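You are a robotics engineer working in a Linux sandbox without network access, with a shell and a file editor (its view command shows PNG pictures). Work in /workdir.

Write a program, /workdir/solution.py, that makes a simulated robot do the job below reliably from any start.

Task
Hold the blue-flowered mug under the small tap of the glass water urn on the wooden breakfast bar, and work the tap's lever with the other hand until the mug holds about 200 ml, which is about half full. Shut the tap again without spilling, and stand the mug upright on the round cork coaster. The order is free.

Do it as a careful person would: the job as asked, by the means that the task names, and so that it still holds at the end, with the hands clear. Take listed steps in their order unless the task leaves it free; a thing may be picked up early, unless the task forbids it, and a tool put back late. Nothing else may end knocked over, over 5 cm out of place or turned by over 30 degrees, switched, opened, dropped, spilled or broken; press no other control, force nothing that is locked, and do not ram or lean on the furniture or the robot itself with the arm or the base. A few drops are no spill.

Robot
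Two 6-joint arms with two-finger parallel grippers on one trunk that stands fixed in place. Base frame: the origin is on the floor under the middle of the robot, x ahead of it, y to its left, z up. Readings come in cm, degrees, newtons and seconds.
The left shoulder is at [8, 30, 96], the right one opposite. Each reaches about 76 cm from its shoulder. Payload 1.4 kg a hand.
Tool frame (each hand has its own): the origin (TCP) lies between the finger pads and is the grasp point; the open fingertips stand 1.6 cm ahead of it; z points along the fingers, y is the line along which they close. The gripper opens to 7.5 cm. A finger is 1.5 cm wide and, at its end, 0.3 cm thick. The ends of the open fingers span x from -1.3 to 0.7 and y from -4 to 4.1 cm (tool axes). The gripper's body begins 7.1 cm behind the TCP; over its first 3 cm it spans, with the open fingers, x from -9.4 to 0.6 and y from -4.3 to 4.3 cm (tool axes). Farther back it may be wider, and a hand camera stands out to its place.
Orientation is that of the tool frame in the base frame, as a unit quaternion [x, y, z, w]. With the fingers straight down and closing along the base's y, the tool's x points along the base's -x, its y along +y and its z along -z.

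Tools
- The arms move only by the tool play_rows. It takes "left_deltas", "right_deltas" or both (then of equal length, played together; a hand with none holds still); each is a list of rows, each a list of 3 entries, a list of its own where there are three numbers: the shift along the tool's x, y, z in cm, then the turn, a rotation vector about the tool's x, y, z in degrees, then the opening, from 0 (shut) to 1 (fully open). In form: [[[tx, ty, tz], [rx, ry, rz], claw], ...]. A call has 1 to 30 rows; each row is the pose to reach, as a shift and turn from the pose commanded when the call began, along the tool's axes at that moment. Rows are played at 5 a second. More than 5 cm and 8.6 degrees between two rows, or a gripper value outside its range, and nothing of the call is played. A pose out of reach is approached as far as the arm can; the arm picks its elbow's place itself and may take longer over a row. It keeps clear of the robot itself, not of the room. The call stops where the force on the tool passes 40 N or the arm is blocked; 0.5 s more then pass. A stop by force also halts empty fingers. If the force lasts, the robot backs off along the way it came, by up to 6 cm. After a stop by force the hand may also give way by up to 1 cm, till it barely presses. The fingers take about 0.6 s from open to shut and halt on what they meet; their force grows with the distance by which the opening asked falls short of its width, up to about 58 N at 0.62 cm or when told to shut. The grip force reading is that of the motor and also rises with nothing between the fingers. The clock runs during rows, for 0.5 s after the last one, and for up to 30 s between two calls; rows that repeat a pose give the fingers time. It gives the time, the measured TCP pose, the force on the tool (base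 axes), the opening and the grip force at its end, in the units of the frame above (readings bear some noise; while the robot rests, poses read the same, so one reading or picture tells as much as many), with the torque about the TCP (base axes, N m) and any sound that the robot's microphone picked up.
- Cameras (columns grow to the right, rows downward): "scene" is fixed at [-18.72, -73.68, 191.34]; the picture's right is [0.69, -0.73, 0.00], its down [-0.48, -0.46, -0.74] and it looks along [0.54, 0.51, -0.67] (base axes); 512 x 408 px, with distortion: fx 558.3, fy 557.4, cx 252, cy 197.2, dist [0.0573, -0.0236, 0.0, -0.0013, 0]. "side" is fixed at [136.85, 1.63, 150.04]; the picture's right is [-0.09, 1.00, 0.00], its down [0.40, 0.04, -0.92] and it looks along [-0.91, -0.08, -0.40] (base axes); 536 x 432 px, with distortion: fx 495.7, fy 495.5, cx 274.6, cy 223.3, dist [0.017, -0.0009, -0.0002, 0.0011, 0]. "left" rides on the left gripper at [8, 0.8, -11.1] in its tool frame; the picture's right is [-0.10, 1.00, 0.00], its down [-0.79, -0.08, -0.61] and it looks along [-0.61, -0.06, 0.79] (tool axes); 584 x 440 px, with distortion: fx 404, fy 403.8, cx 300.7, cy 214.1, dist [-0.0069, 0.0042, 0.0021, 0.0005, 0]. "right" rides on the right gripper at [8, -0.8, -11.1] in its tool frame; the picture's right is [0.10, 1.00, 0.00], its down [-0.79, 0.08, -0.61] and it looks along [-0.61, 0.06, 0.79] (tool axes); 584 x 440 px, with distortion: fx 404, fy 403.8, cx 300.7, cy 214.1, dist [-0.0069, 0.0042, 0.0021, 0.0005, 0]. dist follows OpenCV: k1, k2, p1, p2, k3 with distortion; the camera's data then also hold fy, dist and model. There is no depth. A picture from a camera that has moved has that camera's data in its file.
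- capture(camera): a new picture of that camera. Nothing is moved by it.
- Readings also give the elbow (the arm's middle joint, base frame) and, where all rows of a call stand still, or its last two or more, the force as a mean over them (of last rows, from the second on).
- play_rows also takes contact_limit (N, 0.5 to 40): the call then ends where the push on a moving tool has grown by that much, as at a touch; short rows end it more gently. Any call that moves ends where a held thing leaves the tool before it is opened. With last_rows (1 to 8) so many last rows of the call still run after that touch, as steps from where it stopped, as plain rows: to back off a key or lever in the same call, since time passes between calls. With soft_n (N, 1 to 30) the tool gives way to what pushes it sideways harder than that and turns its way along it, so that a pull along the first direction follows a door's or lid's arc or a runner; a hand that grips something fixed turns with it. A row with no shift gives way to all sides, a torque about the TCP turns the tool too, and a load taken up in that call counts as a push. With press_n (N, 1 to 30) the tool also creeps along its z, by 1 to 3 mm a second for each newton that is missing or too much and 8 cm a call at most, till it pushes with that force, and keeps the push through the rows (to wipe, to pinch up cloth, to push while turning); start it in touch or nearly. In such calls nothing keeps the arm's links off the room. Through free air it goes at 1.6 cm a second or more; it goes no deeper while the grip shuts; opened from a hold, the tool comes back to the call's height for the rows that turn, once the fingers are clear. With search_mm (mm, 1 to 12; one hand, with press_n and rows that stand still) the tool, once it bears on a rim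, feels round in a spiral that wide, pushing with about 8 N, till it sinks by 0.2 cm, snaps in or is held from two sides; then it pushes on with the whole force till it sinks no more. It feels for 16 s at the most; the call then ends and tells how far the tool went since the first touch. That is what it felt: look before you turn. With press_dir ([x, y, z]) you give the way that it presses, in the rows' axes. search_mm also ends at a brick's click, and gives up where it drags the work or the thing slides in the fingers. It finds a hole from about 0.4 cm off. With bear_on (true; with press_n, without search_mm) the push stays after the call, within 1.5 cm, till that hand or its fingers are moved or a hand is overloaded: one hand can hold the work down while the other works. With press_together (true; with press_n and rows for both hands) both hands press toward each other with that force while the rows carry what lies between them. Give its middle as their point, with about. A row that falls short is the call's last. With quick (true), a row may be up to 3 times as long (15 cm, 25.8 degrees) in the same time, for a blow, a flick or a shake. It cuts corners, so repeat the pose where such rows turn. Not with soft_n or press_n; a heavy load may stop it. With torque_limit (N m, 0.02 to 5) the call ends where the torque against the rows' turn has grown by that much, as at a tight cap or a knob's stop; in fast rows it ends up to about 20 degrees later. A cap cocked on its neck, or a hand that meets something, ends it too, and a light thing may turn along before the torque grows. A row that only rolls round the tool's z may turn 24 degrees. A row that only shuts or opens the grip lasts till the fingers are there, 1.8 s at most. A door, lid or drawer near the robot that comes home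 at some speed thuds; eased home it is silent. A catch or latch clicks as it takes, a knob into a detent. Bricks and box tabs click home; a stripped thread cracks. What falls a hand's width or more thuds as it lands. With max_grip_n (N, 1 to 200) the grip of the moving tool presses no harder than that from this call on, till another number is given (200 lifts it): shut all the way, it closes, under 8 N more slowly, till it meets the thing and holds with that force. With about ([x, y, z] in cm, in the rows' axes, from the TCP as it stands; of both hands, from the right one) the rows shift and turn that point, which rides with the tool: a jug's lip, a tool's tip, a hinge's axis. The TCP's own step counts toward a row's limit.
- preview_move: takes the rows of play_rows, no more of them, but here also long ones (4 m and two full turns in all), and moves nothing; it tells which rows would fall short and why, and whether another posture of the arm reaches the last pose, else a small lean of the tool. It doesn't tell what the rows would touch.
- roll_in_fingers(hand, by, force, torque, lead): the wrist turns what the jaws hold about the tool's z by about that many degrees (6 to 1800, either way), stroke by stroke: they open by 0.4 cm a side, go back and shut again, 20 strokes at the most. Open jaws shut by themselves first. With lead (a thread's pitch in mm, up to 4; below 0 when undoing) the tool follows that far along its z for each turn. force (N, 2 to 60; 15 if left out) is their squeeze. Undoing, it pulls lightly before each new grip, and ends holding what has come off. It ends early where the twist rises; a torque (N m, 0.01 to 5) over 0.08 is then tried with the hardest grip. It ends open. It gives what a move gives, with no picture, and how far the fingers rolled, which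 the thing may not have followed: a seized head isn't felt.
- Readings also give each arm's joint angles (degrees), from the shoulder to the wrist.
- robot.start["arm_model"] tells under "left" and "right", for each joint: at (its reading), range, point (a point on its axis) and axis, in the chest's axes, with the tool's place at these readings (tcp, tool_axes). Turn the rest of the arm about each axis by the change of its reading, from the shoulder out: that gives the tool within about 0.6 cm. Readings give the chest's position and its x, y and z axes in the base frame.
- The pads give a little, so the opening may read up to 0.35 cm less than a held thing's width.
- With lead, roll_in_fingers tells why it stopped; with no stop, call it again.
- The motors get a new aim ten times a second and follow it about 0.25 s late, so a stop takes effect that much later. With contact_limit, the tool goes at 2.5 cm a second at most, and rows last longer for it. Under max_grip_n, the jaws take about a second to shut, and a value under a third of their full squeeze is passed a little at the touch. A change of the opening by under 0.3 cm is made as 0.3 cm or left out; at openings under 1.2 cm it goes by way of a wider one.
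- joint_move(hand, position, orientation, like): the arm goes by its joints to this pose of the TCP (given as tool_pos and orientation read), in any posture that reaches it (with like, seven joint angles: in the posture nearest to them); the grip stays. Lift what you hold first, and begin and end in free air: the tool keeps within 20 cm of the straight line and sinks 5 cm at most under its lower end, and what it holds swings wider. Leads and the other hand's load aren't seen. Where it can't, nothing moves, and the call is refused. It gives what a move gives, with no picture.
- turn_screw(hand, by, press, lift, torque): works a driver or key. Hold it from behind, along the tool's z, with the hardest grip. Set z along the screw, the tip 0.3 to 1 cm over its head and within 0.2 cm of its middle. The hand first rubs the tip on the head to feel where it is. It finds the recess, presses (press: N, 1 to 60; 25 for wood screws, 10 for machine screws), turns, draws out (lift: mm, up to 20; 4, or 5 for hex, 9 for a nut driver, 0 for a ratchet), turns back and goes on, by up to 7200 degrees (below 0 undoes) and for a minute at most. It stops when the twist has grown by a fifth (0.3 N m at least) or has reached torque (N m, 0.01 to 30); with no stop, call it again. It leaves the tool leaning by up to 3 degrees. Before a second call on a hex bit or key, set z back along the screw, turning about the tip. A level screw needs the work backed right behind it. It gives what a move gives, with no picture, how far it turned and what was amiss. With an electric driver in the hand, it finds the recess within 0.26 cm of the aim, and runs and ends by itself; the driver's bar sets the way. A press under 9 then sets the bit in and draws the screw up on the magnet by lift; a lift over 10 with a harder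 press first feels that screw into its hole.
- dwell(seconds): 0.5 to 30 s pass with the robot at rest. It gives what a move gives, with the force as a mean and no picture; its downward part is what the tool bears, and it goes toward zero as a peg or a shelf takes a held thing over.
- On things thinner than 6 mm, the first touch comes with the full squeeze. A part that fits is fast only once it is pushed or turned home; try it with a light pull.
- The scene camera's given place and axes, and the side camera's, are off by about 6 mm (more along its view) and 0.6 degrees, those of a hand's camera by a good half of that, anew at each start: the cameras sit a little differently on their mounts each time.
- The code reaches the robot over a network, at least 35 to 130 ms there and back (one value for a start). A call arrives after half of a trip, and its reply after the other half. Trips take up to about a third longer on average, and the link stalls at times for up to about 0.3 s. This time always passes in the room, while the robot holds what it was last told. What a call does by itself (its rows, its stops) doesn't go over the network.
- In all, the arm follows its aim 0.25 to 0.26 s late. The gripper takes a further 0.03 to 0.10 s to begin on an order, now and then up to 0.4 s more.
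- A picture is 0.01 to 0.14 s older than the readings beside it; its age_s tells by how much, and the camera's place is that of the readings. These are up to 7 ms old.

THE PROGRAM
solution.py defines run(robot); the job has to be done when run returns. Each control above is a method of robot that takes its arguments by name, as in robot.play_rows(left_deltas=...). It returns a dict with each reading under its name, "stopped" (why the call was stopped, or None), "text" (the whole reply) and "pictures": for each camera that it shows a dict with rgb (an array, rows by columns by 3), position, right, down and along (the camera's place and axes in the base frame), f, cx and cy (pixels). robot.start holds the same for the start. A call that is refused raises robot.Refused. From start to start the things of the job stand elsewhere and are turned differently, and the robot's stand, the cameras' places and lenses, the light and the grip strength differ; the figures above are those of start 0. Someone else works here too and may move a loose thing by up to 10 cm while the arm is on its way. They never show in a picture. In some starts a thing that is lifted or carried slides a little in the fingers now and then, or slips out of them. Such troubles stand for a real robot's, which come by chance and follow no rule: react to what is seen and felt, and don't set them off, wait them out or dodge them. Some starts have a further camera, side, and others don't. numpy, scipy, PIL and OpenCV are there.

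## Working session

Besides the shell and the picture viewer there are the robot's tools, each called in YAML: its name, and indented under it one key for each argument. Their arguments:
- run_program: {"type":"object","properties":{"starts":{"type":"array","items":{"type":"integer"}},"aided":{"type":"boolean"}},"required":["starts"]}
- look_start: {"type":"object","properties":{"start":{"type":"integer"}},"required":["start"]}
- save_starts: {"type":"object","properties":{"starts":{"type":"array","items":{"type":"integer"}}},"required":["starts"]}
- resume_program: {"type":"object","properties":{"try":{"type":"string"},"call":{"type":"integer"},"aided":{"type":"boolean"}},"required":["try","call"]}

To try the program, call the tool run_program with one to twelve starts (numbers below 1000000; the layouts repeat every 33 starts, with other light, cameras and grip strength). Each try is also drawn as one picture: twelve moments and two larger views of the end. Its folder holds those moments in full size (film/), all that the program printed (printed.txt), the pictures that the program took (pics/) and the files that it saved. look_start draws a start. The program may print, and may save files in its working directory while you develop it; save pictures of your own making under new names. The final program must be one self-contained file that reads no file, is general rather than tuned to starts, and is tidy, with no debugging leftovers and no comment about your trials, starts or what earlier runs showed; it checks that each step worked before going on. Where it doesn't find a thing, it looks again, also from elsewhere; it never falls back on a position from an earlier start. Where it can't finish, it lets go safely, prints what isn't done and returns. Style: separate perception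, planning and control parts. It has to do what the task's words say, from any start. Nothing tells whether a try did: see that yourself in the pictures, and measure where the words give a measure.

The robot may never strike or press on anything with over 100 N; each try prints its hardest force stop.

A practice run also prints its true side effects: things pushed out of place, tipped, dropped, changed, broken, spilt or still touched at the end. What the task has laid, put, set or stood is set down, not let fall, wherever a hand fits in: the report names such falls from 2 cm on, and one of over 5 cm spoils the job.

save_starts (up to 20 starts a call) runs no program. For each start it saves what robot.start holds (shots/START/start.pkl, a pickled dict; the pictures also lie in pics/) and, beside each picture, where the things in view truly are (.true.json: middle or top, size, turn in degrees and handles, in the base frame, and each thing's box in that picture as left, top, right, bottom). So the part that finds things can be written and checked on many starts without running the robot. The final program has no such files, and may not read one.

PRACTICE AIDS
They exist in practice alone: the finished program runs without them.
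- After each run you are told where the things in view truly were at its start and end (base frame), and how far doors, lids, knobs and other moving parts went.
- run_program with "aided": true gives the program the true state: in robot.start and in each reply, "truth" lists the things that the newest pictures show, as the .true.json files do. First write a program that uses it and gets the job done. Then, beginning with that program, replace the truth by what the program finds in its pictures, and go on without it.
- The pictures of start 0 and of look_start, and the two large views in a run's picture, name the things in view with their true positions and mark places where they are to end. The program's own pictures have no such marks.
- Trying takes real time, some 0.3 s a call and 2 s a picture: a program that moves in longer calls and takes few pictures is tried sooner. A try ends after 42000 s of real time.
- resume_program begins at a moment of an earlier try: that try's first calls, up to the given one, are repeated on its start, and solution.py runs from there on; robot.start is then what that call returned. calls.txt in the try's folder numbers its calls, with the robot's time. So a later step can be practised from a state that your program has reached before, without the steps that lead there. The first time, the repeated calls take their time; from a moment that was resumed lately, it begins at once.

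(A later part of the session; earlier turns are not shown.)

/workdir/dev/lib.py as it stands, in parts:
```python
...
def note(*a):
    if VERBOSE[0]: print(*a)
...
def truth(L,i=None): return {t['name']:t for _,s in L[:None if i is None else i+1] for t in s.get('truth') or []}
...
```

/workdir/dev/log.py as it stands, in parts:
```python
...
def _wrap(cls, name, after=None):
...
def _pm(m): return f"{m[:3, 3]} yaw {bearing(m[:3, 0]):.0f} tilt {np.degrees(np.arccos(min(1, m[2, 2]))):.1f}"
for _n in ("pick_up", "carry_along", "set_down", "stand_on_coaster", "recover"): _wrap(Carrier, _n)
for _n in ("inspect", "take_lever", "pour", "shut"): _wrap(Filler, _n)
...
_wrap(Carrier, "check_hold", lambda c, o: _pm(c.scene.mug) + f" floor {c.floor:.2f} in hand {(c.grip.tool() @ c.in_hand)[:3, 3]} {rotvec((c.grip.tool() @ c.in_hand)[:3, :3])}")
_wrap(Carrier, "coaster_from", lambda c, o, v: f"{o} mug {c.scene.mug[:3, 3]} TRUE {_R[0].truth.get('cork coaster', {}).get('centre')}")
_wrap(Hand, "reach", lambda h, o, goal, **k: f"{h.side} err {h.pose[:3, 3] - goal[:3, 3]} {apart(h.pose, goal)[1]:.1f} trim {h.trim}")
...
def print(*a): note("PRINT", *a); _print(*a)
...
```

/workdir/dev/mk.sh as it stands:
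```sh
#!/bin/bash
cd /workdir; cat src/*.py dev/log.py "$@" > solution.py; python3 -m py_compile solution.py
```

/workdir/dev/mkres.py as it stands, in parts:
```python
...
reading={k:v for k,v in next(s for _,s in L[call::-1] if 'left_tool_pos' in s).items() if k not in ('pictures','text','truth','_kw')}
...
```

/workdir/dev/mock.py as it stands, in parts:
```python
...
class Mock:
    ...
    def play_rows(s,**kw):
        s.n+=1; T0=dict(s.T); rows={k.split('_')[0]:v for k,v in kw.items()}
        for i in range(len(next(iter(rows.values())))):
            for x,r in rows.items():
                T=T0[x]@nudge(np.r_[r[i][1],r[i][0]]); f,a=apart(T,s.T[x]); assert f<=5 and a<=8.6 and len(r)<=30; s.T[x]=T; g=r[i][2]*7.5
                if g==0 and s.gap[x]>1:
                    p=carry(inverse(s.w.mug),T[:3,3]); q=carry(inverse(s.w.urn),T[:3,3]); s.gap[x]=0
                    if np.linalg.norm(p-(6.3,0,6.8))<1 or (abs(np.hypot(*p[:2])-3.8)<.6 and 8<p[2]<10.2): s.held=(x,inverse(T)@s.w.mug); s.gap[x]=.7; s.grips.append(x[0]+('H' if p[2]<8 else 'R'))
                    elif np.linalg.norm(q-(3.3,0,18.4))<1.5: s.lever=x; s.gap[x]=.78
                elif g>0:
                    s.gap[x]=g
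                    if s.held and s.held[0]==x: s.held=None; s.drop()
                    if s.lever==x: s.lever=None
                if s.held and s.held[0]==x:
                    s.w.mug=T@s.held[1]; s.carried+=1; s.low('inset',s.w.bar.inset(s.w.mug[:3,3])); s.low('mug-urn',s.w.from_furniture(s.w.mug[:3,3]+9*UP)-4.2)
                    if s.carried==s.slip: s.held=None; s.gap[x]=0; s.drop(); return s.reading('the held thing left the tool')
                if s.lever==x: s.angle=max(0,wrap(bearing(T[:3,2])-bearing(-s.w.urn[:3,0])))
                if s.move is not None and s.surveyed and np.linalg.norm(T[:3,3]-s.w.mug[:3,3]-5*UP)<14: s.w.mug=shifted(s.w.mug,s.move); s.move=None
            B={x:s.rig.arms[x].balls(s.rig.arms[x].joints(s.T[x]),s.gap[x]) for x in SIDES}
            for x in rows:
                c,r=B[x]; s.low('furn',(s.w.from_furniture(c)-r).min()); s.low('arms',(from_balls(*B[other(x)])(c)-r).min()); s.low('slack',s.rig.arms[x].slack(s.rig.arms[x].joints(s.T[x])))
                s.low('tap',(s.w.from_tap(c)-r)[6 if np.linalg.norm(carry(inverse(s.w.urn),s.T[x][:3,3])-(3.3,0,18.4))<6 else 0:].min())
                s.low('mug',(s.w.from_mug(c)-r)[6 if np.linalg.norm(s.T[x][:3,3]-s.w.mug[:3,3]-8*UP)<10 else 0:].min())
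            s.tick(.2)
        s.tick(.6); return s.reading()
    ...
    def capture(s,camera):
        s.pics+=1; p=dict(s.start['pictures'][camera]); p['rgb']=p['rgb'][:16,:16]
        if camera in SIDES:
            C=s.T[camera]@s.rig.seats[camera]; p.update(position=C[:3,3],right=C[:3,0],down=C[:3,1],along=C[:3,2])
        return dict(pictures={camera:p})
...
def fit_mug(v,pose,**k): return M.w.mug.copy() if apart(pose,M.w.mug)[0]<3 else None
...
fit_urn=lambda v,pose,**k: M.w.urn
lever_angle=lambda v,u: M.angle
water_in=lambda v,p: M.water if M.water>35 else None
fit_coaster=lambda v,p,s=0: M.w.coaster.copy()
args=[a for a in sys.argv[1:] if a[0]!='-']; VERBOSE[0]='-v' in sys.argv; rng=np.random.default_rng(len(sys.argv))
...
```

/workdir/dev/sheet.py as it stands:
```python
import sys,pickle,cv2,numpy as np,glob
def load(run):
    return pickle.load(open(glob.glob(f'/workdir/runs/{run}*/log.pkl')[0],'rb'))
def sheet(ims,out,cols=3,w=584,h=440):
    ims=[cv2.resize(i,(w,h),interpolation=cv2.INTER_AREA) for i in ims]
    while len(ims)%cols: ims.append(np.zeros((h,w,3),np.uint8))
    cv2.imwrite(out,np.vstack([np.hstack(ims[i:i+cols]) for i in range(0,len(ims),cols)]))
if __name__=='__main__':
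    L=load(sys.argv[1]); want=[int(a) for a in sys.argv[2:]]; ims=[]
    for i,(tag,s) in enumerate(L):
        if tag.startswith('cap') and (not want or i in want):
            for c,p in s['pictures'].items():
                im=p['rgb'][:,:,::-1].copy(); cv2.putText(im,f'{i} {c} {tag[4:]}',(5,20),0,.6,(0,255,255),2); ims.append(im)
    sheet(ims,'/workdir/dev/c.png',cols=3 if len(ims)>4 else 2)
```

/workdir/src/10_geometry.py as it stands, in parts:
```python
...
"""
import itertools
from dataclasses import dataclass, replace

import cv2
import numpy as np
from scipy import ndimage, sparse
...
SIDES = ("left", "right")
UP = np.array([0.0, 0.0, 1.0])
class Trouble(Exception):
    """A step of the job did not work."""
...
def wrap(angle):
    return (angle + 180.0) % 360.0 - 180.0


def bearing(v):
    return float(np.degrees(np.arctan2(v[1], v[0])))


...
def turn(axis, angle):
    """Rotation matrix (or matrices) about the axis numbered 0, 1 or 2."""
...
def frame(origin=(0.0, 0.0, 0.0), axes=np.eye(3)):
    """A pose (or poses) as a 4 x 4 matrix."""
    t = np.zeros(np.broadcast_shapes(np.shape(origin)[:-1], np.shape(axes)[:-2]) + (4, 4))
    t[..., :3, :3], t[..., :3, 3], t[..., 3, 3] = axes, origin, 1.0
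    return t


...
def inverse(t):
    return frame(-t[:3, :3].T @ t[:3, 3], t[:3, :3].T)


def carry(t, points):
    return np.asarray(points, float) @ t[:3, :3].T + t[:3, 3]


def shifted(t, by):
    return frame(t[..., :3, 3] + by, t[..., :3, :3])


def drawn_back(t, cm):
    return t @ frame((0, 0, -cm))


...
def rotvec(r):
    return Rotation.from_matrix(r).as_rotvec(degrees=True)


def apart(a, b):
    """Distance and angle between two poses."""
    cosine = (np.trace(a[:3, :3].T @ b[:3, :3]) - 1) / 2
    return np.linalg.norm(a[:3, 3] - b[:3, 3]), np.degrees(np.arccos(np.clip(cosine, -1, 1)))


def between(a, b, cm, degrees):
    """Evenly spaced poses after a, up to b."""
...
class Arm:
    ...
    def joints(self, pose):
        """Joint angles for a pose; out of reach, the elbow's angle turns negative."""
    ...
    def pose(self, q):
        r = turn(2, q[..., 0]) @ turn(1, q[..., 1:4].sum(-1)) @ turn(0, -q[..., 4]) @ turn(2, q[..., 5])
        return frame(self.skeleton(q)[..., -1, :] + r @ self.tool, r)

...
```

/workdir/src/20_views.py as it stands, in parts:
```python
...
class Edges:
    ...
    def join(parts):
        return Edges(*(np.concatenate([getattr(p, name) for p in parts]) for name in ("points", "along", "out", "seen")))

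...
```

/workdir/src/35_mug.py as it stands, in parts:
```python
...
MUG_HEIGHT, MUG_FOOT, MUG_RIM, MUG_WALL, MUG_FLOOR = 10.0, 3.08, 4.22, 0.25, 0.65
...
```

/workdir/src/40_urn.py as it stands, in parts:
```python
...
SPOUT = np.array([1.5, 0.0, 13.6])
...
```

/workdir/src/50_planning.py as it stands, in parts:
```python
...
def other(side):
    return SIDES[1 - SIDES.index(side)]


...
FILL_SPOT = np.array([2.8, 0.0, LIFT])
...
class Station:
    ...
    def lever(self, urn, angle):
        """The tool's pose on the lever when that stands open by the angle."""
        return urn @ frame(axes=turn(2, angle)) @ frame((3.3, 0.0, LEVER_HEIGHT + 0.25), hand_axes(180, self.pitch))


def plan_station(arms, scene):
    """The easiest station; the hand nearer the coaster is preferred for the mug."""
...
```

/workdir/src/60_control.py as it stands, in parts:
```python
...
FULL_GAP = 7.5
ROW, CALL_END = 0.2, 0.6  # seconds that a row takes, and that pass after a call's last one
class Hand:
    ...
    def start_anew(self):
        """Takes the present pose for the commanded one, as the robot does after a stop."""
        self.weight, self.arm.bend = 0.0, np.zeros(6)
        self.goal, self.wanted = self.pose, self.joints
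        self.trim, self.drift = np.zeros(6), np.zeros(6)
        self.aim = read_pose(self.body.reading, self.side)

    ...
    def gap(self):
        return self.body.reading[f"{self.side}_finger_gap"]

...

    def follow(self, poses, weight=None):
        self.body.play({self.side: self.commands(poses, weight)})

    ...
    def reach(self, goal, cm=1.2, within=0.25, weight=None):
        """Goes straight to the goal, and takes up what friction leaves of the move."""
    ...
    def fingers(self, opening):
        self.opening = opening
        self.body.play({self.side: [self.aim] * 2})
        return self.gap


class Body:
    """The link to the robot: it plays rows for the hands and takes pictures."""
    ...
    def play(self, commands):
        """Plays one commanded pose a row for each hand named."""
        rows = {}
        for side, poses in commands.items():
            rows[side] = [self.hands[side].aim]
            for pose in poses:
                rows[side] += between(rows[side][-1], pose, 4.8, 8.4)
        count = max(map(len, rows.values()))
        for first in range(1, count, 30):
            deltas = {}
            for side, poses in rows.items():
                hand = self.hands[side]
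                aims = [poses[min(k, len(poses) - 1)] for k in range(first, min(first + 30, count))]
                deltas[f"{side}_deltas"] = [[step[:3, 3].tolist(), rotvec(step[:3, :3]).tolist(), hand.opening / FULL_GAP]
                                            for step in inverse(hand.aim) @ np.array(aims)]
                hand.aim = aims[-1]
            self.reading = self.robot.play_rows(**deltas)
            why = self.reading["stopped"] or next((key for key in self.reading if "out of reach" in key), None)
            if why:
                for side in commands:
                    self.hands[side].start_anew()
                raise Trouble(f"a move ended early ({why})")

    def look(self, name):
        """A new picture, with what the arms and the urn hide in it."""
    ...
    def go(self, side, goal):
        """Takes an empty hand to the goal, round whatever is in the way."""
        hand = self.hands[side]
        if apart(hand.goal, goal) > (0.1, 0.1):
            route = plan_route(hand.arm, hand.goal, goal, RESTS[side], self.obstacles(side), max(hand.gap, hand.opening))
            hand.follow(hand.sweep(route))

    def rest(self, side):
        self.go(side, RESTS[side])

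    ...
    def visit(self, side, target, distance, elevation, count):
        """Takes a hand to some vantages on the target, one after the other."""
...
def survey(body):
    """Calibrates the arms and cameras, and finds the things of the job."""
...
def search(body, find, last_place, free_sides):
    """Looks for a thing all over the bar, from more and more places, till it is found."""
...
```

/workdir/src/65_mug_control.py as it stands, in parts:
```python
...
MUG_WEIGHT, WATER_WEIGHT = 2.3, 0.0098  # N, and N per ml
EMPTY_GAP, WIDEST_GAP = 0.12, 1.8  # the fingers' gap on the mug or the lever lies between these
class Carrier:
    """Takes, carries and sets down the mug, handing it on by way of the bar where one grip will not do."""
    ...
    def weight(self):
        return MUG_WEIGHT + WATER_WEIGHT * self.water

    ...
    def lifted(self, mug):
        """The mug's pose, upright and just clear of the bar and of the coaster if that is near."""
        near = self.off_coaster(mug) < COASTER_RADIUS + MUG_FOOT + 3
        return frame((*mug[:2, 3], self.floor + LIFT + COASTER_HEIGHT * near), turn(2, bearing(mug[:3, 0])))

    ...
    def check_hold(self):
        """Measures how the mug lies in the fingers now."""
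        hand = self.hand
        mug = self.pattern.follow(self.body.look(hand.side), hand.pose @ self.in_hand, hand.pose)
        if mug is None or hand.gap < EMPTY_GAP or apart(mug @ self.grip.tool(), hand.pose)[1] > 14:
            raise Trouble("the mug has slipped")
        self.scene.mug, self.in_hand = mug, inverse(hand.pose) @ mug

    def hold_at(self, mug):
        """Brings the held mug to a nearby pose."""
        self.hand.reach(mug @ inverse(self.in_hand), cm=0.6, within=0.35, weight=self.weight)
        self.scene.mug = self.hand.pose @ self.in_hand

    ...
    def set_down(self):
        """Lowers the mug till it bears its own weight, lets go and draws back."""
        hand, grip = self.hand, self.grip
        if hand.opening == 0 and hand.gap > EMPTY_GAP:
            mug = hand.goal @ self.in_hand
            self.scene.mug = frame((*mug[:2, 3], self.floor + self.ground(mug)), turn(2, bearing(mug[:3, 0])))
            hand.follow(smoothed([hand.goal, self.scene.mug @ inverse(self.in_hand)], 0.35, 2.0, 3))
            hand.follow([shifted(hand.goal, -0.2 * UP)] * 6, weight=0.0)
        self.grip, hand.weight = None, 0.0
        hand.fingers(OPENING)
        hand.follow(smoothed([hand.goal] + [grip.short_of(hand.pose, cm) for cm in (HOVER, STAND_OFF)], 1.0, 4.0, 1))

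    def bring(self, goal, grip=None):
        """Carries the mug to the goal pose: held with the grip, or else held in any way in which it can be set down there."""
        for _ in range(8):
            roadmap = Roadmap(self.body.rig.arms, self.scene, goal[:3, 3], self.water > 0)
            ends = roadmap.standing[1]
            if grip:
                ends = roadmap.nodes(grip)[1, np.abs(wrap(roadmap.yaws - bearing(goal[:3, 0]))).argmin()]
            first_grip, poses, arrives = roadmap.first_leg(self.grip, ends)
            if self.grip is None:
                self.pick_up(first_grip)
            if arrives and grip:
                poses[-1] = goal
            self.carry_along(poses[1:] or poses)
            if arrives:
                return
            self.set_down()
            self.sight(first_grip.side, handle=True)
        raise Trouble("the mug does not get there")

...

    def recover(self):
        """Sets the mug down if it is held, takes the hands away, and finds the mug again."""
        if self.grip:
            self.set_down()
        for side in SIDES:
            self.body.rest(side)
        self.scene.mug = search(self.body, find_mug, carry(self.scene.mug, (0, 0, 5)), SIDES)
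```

```bash
cd /workdir; cat > src/67_tap_control.py <<'EOF'


# =====================================================================
# Control: working the tap
# =====================================================================

TARGET, TOLERANCE = 200.0, 10.0
FIRST_POUR, BLIND_POUR = 100.0, 45.0
DEAD_ANGLE = 3.0  # no water runs below this
USUAL_FLOW = 0.29  # ml a second for each degree beyond it


class Filler:
    """Fills the held mug in a few pours, looking at the water and learning the flow between them."""

    def __init__(self, carrier):
        self.carrier, self.body, self.scene = carrier, carrier.body, carrier.scene
        self.urn = self.scene.urn  # as the lever hand's camera sees it
        self.station = None
        self.dose = 0.0  # degrees beyond the dead angle, times seconds
        self.flow = USUAL_FLOW
        self.on_lever = self.tap_lost = False

    @property
    def hand(self):
        return self.body.hands[other(self.station.grip.side)]

    def inspect(self):
        """Looks at the tap and the mug together and brings the mug under the spout; returns the lever's angle and the water seen."""
        body, carrier, side = self.body, self.carrier, self.hand.side
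        carrier.check_hold()
        if abs(self.scene.mug[2, 3] - carrier.lifted(self.scene.mug)[2, 3]) > 0.5:
            carrier.hold_at(carrier.lifted(self.scene.mug))
        for _ in body.visit(side, carry(self.scene.mug, MUG_HEIGHT * UP), 24.0, 50.0, 5):
            for _ in range(3):
                view = body.look(side)
                urn, mug = fit_urn([view], self.urn), fit_mug([view], self.scene.mug, tilt=2.0, shift=1.3, height=0.7)
                if urn is None or mug is None:
                    break
                self.urn = urn
                error = (carry(urn, FILL_SPOT) - mug[:3, 3]) * (1, 1, 0)
                if np.linalg.norm(error) < 0.8:
                    return lever_angle(view, urn), water_in(view, mug)
                carrier.hold_at(carrier.lifted(shifted(self.scene.mug, error)))
        self.tap_lost = True
        raise Trouble("the mug is not seen under the tap")

    def take_lever(self, angle):
        hand = self.hand
        hand.opening = 3.0
        self.body.go(hand.side, drawn_back(self.station.lever(self.urn, angle), 4.5))
        urn = fit_urn([self.body.look(hand.side)], self.urn, turned=0.7, shift=0.5, height=0.4)
        self.urn = self.urn if urn is None else urn
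        grasp = self.station.lever(self.urn, angle)
        hand.reach(drawn_back(grasp, 3.5), within=0.4)
        self.on_lever = True
        hand.reach(grasp, cm=0.8, within=0.3)
        if not EMPTY_GAP < hand.fingers(0.0) < WIDEST_GAP:
            self.tap_lost = True
            raise Trouble("the fingers missed the lever")

    def leave_lever(self):
        if self.on_lever:
            self.hand.fingers(3.0)
            self.hand.follow(between(self.hand.goal, drawn_back(self.hand.goal, 5.0), 1.0, 4.0))
            self.on_lever = False

    def heading(self):
        """The hand's heading, counted from the shut lever's."""
        return wrap(bearing(self.hand.pose[:3, 2]) - bearing(-self.urn[:3, 0]))

    def swing(self, start, end, rows):
        self.hand.follow([self.station.lever(self.urn, angle) for angle in np.linspace(start, end, rows + 1)[1:]])

    def shut(self, stop, lag):
        """Turns the lever back and presses it lightly on its stop, which is at the given heading."""
        for extra in (1.5, 3.0, 4.5, 6.0):
            try:
                now = self.heading()
                self.swing(now, stop - lag - extra, int((now - stop) / 7) + 2)
            except Trouble:
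                continue
            if self.heading() < stop + 0.7:
                return

    def pour(self, volume):
        """Opens the tap for as long as the volume takes, while the holding arm takes up the weight."""
        body, carrier, holder = self.body, self.carrier, self.carrier.hand
        self.take_lever(0.0)
        carrier.check_hold()
        stop = self.heading()
        angle = asked = float(np.clip(DEAD_ANGLE + volume / self.flow / 2.5, 10.0, self.station.angle))
        rows, opened = int(asked / 7) + 2, body.clock
        try:
            self.swing(0.0, asked, rows)
            opened, angle = body.clock, self.heading() - stop
            flow = self.flow * max(angle - DEAD_ANGLE, 0.4 * asked)
            while (left := volume / flow - (body.clock - opened) - rows * ROW - CALL_END) > CALL_END and holder.gap > EMPTY_GAP:
                count = int(np.clip(round((left - CALL_END) / ROW), 1, 20))
                poured = flow * (body.clock - opened + count * ROW + CALL_END + rows * ROW / 2)
                holder.follow([holder.goal] * count, carrier.weight + WATER_WEIGHT * poured)
        finally:
            self.shut(stop, float(np.clip(asked - angle, 0.0, 3.0)))
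            dose = max(angle - DEAD_ANGLE, 0.0) * (body.clock - opened)
            self.dose += dose
            carrier.water += self.flow * dose
        self.leave_lever()

    def fill(self):
        body, carrier, scene = self.body, self.carrier, self.scene
        if self.tap_lost:
            self.urn = scene.urn = search(body, find_urn, carry(scene.urn, SPOUT), SIDES)
            self.tap_lost = False
        self.station = plan_station(body.rig.arms, scene)
        body.rest(self.hand.side)
        carrier.bring(self.station.mug(scene.urn), self.station.grip)
        shut_look = 0.0  # the angle at which the lever is seen when it is on its stop
        for _ in range(10):
            angle, water = self.inspect()
            if self.dose and angle > shut_look + DEAD_ANGLE + 1:
                self.take_lever(angle)
                self.shut(self.heading() - angle + shut_look, 1.0)
                self.leave_lever()
                shut_look += 1.0
                continue
            if not self.dose:
                shut_look = np.clip(angle, 0.0, DEAD_ANGLE)
            seen = water is not None and 0.4 < water / max(carrier.water, 1.0) < 2.5
            if seen:
                carrier.water, self.flow = water, water / self.dose
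            if carrier.water > TARGET - TOLERANCE:
                body.rest(self.hand.side)
                return
            missing = TARGET - carrier.water
            self.pour(missing if seen else min(missing, BLIND_POUR if self.dose else FIRST_POUR))
        raise Trouble("the mug does not fill")
EOF
cat > src/70_job.py <<'EOF'


# =====================================================================
# The job
# =====================================================================

ATTEMPTS = 12


def withdraw(body, carrier, filler):
    """Leaves the lever, sets the mug down if it is held, and takes both hands away, as far as each of these works."""
    steps = [filler.leave_lever, carrier.set_down] + [partial(body.rest, side) for side in SIDES]
    for step in steps:
        for _ in range(3):
            with suppress(Trouble):
                step()
                break


def run(robot):
    body = Body(robot)
    try:
        survey(body)
    except Trouble as trouble:
        print(f"Nothing is done, as {trouble}.")
        return
    carrier = Carrier(body)
    filler = Filler(carrier)
    todo = [("fill the mug", filler.fill), ("stand it on the coaster", carrier.stand_on_coaster)]
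    for attempt in range(ATTEMPTS):
        try:
            if attempt:
                carrier.find_mug_again()
            while todo:
                todo[0][1]()
                todo.pop(0)
        except Trouble as trouble:
            print(f"Could not {todo[0][0]} this time, as {trouble}.")
        withdraw(body, carrier, filler)
        if not todo:
            print(f"The mug stands on the coaster with about {carrier.water:.0f} ml of water.")
            return
    print("Not done: " + "; ".join(name for name, _ in todo) + ".")
EOF
python3 - <<'EOF'
import re
def sub(f,a,b):
    s=open(f).read(); assert a in s,(f,a); open(f,'w').write(s.replace(a,b))
sub('src/10_geometry.py','import itertools\nfrom dataclasses import dataclass, replace\n','import itertools\nfrom contextlib import suppress\nfrom dataclasses import dataclass, replace\nfrom functools import partial\n')
sub('src/65_mug_control.py','''    def recover(self):
        """Sets the mug down if it is held, takes the hands away, and finds the mug again."""
        if self.grip:
            self.set_down()
        for side in SIDES:
            self.body.rest(side)
        self.scene.mug''','''    def find_mug_again(self):
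        self.scene.mug''')
sub('src/65_mug_control.py','''        hand, grip = self.hand, self.grip
        if hand.opening == 0''','''        if self.grip is None:
            return
        hand, grip = self.hand, self.grip
        if hand.opening == 0''')
sub('src/60_control.py','''            self.reading = self.robot.play_rows(**deltas)
''','''            try:
                self.reading = self.robot.play_rows(**deltas)
            except self.robot.Refused as refusal:
                for side in commands:
                    self.hands[side].aim = aims_before[side]
                raise Trouble(f"a move was refused ({refusal})") from refusal
''')
sub('src/60_control.py','''            deltas = {}
            for side, poses in rows.items():
                hand = self.hands[side]
                aims = [poses[min(k, len(poses) - 1)] for k in range(first, min(first + 30, count))]
                deltas[f"{side}_deltas"] = [[step[:3, 3].tolist(), rotvec(step[:3, :3]).tolist(), hand.opening / FULL_GAP]
                                            for step in inverse(hand.aim) @ np.array(aims)]
                hand.aim = aims[-1]
            try:
                self.reading = self.robot.play_rows(**deltas)
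            except self.robot.Refused as refusal:
                for side in commands:
                    self.hands[side].aim = aims_before[side]
                raise Trouble(f"a move was refused ({refusal})") from refusal
''','''            aims = {side: np.array(poses + poses[-1:] * count)[first:min(first + 30, count)] for side, poses in rows.items()}
            try:
                self.reading = self.robot.play_rows(**{f"{side}_deltas": self.hands[side].rows(aims[side]) for side in aims})
            except self.robot.Refused as refusal:
                raise Trouble(f"a move was refused ({refusal})") from refusal
            for side in aims:
                self.hands[side].aim = aims[side][-1]
''')
sub('src/60_control.py','''    def follow(self, poses, weight=None):''','''    def rows(self, aims):
        """Commanded poses in the robot's own terms."""
        return [[step[:3, 3].tolist(), rotvec(step[:3, :3]).tolist(), self.opening / FULL_GAP] for step in inverse(self.aim) @ aims]

    def follow(self, poses, weight=None):''')
sub('dev/log.py','"stand_on_coaster", "recover")','"stand_on_coaster", "find_mug_again")')
sub('dev/log.py','_wrap(Carrier, "coaster_from"','_wrap(Carrier, "coaster_in"')
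sub('dev/mock.py',"(abs(np.hypot(*p[:2])-3.8)<.6 and 8<p[2]<10.2): s.held=(x,inverse(T)@s.w.mug); s.gap[x]=.7; s.grips.append(x[0]+('H' if p[2]<8 else 'R'))","(abs(np.hypot(*p[:2])-3.7)<.6 and 7.2<p[2]<10.2): s.held=(x,inverse(T)@s.w.mug); s.gap[x]=.7; s.grips.append(x[0]+('H' if p[0]>5 else 'R'))")
sub('dev/mock.py',"fit_coaster=lambda v,p,s=0: M.w.coaster.copy()","""fit_coaster=lambda v,p,s=0: M.w.coaster.copy() if np.linalg.norm((p-M.w.coaster)[:2])<3 else None
find_coaster=lambda v,bar: M.w.coaster.copy()
find_urn=lambda v,bar: M.w.urn
class Pattern:
    def __init__(s,v,m): pass
    def follow(s,v,m,t): return M.w.mug.copy() if apart(m,M.w.mug)[0]<1 else None""")
EOF
cd dev; time python3 mock.py 2>&1 | tail -70
```

```text
The mug stands on the coaster with about 197 ml of water.
0 191s calls 68 pics 49 water 197 off 0.0 rR lH {'furn': 3.3, 'arms': 2.6, 'slack': 10.1, 'tap': 3.6, 'mug': 1.4, 'inset': 4.8, 'mug-urn': 1.0} 4
The mug stands on the coaster with about 201 ml of water.
1 181s calls 66 pics 47 water 201 off 0.0 rR lH {'furn': 3.0, 'arms': 2.6, 'slack': 11.0, 'tap': 4.0, 'mug': 1.4, 'inset': 5.5, 'mug-urn': 1.0} 4
The mug stands on the coaster with about 201 ml of water.
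2 189s calls 68 pics 48 water 201 off 0.0 rH lH {'furn': 1.4, 'arms': 3.3, 'slack': 11.0, 'tap': 1.8, 'mug': 1.4, 'inset': 7.2, 'mug-urn': 1.0} 3
The mug stands on the coaster with about 201 ml of water.
3 186s calls 66 pics 47 water 201 off 0.0 rH lH {'furn': 3.1, 'arms': 2.2, 'slack': 8.7, 'tap': 4.0, 'mug': 1.4, 'inset': 4.2, 'mug-urn': 1.0} 4
The mug stands on the coaster with about 197 ml of water.
4 190s calls 68 pics 48 water 197 off 0.0 rH lH {'furn': 1.5, 'arms': 2.3, 'slack': 7.7, 'tap': 3.4, 'mug': 1.4, 'inset': 5.1, 'mug-urn': 1.0} 4
The mug stands on the coaster with about 201 ml of water.
5 193s calls 69 pics 49 water 201 off 0.0 rR lH {'furn': 3.0, 'arms': 2.0, 'slack': 11.0, 'tap': 2.5, 'mug': 1.4, 'inset': 3.5, 'mug-urn': 1.0} 3
The mug stands on the coaster with about 201 ml of water.
6 186s calls 67 pics 48 water 201 off 0.0 rH lH {'furn': 3.4, 'arms': 2.2, 'slack': 10.5, 'tap': 3.6, 'mug': 1.4, 'inset': 6.0, 'mug-urn': 1.0} 4
The mug stands on the coaster with about 201 ml of water.
7 182s calls 66 pics 47 water 201 off 0.0 rH lH {'furn': 3.5, 'arms': 1.3, 'slack': 9.2, 'tap': 3.5, 'mug': 1.4, 'inset': 9.0, 'mug-urn': 1.0} 4
The mug stands on the coaster with about 200 ml of water.
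8 217s calls 80 pics 58 water 200 off 0.0 rR rH lH {'furn': 2.3, 'arms': 2.3, 'slack': 5.0, 'tap': 2.6, 'mug': 1.4, 'inset': 3.9, 'mug-urn': 1.0} 4
The mug stands on the coaster with about 197 ml of water.
9 213s calls 79 pics 59 water 197 off 0.0 rR rH lH {'furn': 3.6, 'arms': 2.2, 'slack': 5.1, 'tap': 3.6, 'mug': 1.4, 'inset': 9.5, 'mug-urn': 1.0} 5
The mug stands on the coaster with about 200 ml of water.
10 259s calls 95 pics 69 water 200 off 0.0 rR lR rH lH {'furn': 2.9, 'arms': 2.0, 'slack': 6.7, 'tap': 1.9, 'mug': 1.4, 'inset': 4.8, 'mug-urn': 1.0} 6
The mug stands on the coaster with about 197 ml of water.
11 217s calls 81 pics 59 water 197 off 0.0 rR rH lH {'furn': 3.6, 'arms': 1.8, 'slack': 7.8, 'tap': 3.8, 'mug': 1.4, 'inset': 5.5, 'mug-urn': 1.0} 5
The mug stands on the coaster with about 201 ml of water.
12 218s calls 79 pics 58 water 201 off 0.0 rR rR lH {'furn': 3.0, 'arms': 2.6, 'slack': 10.6, 'tap': 2.9, 'mug': 1.4, 'inset': 5.9, 'mug-urn': 1.0} 4
The mug stands on the coaster with about 197 ml of water.
13 152s calls 52 pics 36 water 197 off 0.0 lH {'furn': 2.6, 'arms': 2.2, 'slack': 5.7, 'tap': 2.6, 'mug': 1.4, 'inset': 4.5, 'mug-urn': 1.0} 3
The mug stands on the coaster with about 200 ml of water.
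14 191s calls 68 pics 48 water 200 off 0.0 rH lH {'furn': 3.0, 'arms': 2.0, 'slack': 11.0, 'tap': 2.5, 'mug': 1.4, 'inset': 4.0, 'mug-urn': 1.0} 3
The mug stands on the coaster with about 201 ml of water.
16 220s calls 81 pics 60 water 201 off 0.0 rR rR lH {'furn': 3.0, 'arms': 2.0, 'slack': 10.9, 'tap': 2.0, 'mug': 1.4, 'inset': 2.5, 'mug-urn': 1.0} 3
The mug stands on the coaster with about 201 ml of water.
17 190s calls 67 pics 48 water 201 off 0.0 rR lH {'furn': 2.9, 'arms': 2.9, 'slack': 10.1, 'tap': 3.5, 'mug': 1.4, 'inset': 4.1, 'mug-urn': 1.0} 4
The mug stands on the coaster with about 197 ml of water.
18 250s calls 92 pics 70 water 197 off 0.0 rR lH rH lH {'furn': 1.4, 'arms': 1.7, 'slack': 10.9, 'tap': 3.0, 'mug': 1.4, 'inset': 3.8, 'mug-urn': 1.0} 4
The mug stands on the coaster with about 201 ml of water.
19 208s calls 76 pics 57 water 201 off 0.0 rR rH lH {'furn': 1.4, 'arms': 1.7, 'slack': 10.0, 'tap': 2.7, 'mug': 1.4, 'inset': 6.3, 'mug-urn': 1.0} 5
The mug stands on the coaster with about 197 ml of water.
23 214s calls 79 pics 59 water 197 off 0.0 rR rH lH {'furn': 3.2, 'arms': 3.3, 'slack': 5.9, 'tap': 2.5, 'mug': 1.4, 'inset': 6.8, 'mug-urn': 1.0} 4
The mug stands on the coaster with about 201 ml of water.
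27 215s calls 78 pics 59 water 201 off 0.0 rR rH lH {'furn': 1.4, 'arms': 1.7, 'slack': 4.9, 'tap': 2.8, 'mug': 1.4, 'inset': 4.1, 'mug-urn': 1.0} 3
The mug stands on the coaster with about 201 ml of water.
29 215s calls 80 pics 59 water 201 off 0.0 rR rH lH {'furn': 3.5, 'arms': 2.9, 'slack': 11.0, 'tap': 2.9, 'mug': 1.4, 'inset': 2.2, 'mug-urn': 1.0} 3
The mug stands on the coaster with about 201 ml of water.
30 182s calls 66 pics 46 water 201 off 0.0 rH lH {'furn': 3.3, 'arms': 2.9, 'slack': 10.9, 'tap': 3.0, 'mug': (-0.1, 1), 'inset': 3.3, 'mug-urn': 1.0} 4
The mug stands on the coaster with about 201 ml of water.
31 213s calls 79 pics 59 water 201 off 0.0 rR rH lH {'furn': 3.4, 'arms': 2.9, 'slack': 6.0, 'tap': 3.5, 'mug': 1.4, 'inset': 4.1, 'mug-urn': 1.0} 4
real	1m34.431s
user	1m32.350s
sys	0m2.080s
```

```bash
cd /workdir/dev; cat > e13.py <<'EOF'

def go(robot, body):
    L, R = body.hands["left"], body.hands["right"]
    body.rest("right")
    note("before", body.reading["left_tool_pos"], body.reading["right_tool_pos"])
    for k in range(2):
        s = robot.play_rows(right_deltas=[[[0, 0, -1.0 * j], [0, 0, 0], 0.5] for j in range(1, 5)], contact_limit=0.5)
        note("after", s["stopped"], s["left_tool_pos"], s["right_tool_pos"])
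        s = robot.dwell(seconds=1.0); note("dwell", s["left_tool_pos"], s["right_tool_pos"]); body.reading = s
    R.start_anew()
    robot.capture(camera="left")
    a = shifted(L.goal, (-9, 3, 1.0)); L.follow(between(L.goal, a, 1.0, 4))
    a = shifted(a, (0, 0, 12)); L.follow(between(L.goal, a, 1.0, 4))
    sign = -1 if L.joints[5] > 0 else 1
    for k in range(1, 6):
        try:
            L.follow(between(L.goal, a @ frame(axes=turn(2, sign * 27 * k)), 1.0, 4))
        except Trouble as t:
            note(t)
        robot.capture(camera="scene"); note(k, robot.truth["floral mug"])
    robot.dwell(seconds=5.0)
EOF
python3 mkres.py 014_start67 141 e13.py
```

```text
(no output)
```

resume_program:
  try: "014_start67"
  call: 141
  aided: true

```text
start 67: the program ran to its end; ended at 261 s after 19 calls; force stops 0; side effects: mug tipped; spilled 218 ml or g; mug is still touched; something was spilt; picture: runs/024_start67/film.png
truly, at the start (base frame, cm): floral mug middle [52.1, -19.6, 100.0], turned 46.0 degrees; cork coaster middle [51.1, 13.4, 95.3], turned -102.0 degrees
truly, at the end (base frame, cm): floral mug middle [50.3, 6.3, 111.4], turned 122.0 degrees; cork coaster middle [51.1, 13.4, 95.3], turned -102.0 degrees; water filter urn tap middle [60.7, 1.2, 113.1], turned to -0.0 degrees (shut 0.0, open 80.0); water filter urn middle [72.3, 1.1, 107.5], turned -91.0 degrees
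truly, parts that move: water filter urn tap turns from 0 (shut) to 80 (open) degrees: 0 at the start, 0 to 34.8 on the way, -0 at the end
```

```bash
cd /workdir; cat runs/024_start67/out.txt | cut -c1-260 | head -40
```

```text
  #0 [0.0] __init__ None
before [57.76, 7.23, 104.16] [31.12, -41.47, 110.04]
STOP 2 stopped in row 1 (right hand): the force on the tool changed by as much as was asked; the commanded pose now lies on the row's line, as far along as the tool got
after stopped in row 1 (right hand): the force on the tool changed by as much as was asked; the commanded pose now lies on the row's line, as far along as the tool got [57.6, 7.49, 103.24] [31.04, -41.5, 110.0]
dwell [57.6, 7.49, 103.24] [31.06, -41.43, 109.98]
STOP 4 stopped in row 1 (right hand): the force on the tool changed by as much as was asked; the commanded pose now lies on the row's line, as far along as the tool got
after stopped in row 1 (right hand): the force on the tool changed by as much as was asked; the commanded pose now lies on the row's line, as far along as the tool got [57.58, 7.48, 103.19] [31.01, -41.45, 109.96]
dwell [57.58, 7.48, 103.2] [30.98, -41.45, 109.95]
1 {'name': 'floral mug', 'centre': [50.7, 6.7, 110.5], 'size': [12.4, 8.4, 10.0], 'yaw': 118.0, 'tilt': 28, 'foot_top_z': [103.1, 117.9]}
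2 {'name': 'floral mug', 'centre': [51.1, 6.7, 109.9], 'size': [12.4, 8.4, 10.0], 'yaw': 127.0, 'tilt': 50, 'foot_top_z': [101.9, 118.0]}
3 {'name': 'floral mug', 'centre': [50.6, 6.6, 110.8], 'size': [12.4, 8.4, 10.0], 'yaw': 129.0, 'tilt': 73, 'foot_top_z': [102.9, 118.6]}
4 {'name': 'floral mug', 'centre': [50.5, 6.5, 111.4], 'size': [12.4, 8.4, 10.0], 'yaw': 128.0, 'tilt': 95, 'foot_top_z': [103.9, 118.8]}
5 {'name': 'floral mug', 'centre': [50.3, 6.3, 111.3], 'size': [12.4, 8.4, 10.0], 'yaw': 122.0, 'tilt': 115, 'foot_top_z': [102.5, 120.2]}
END 261.1 20 6
```

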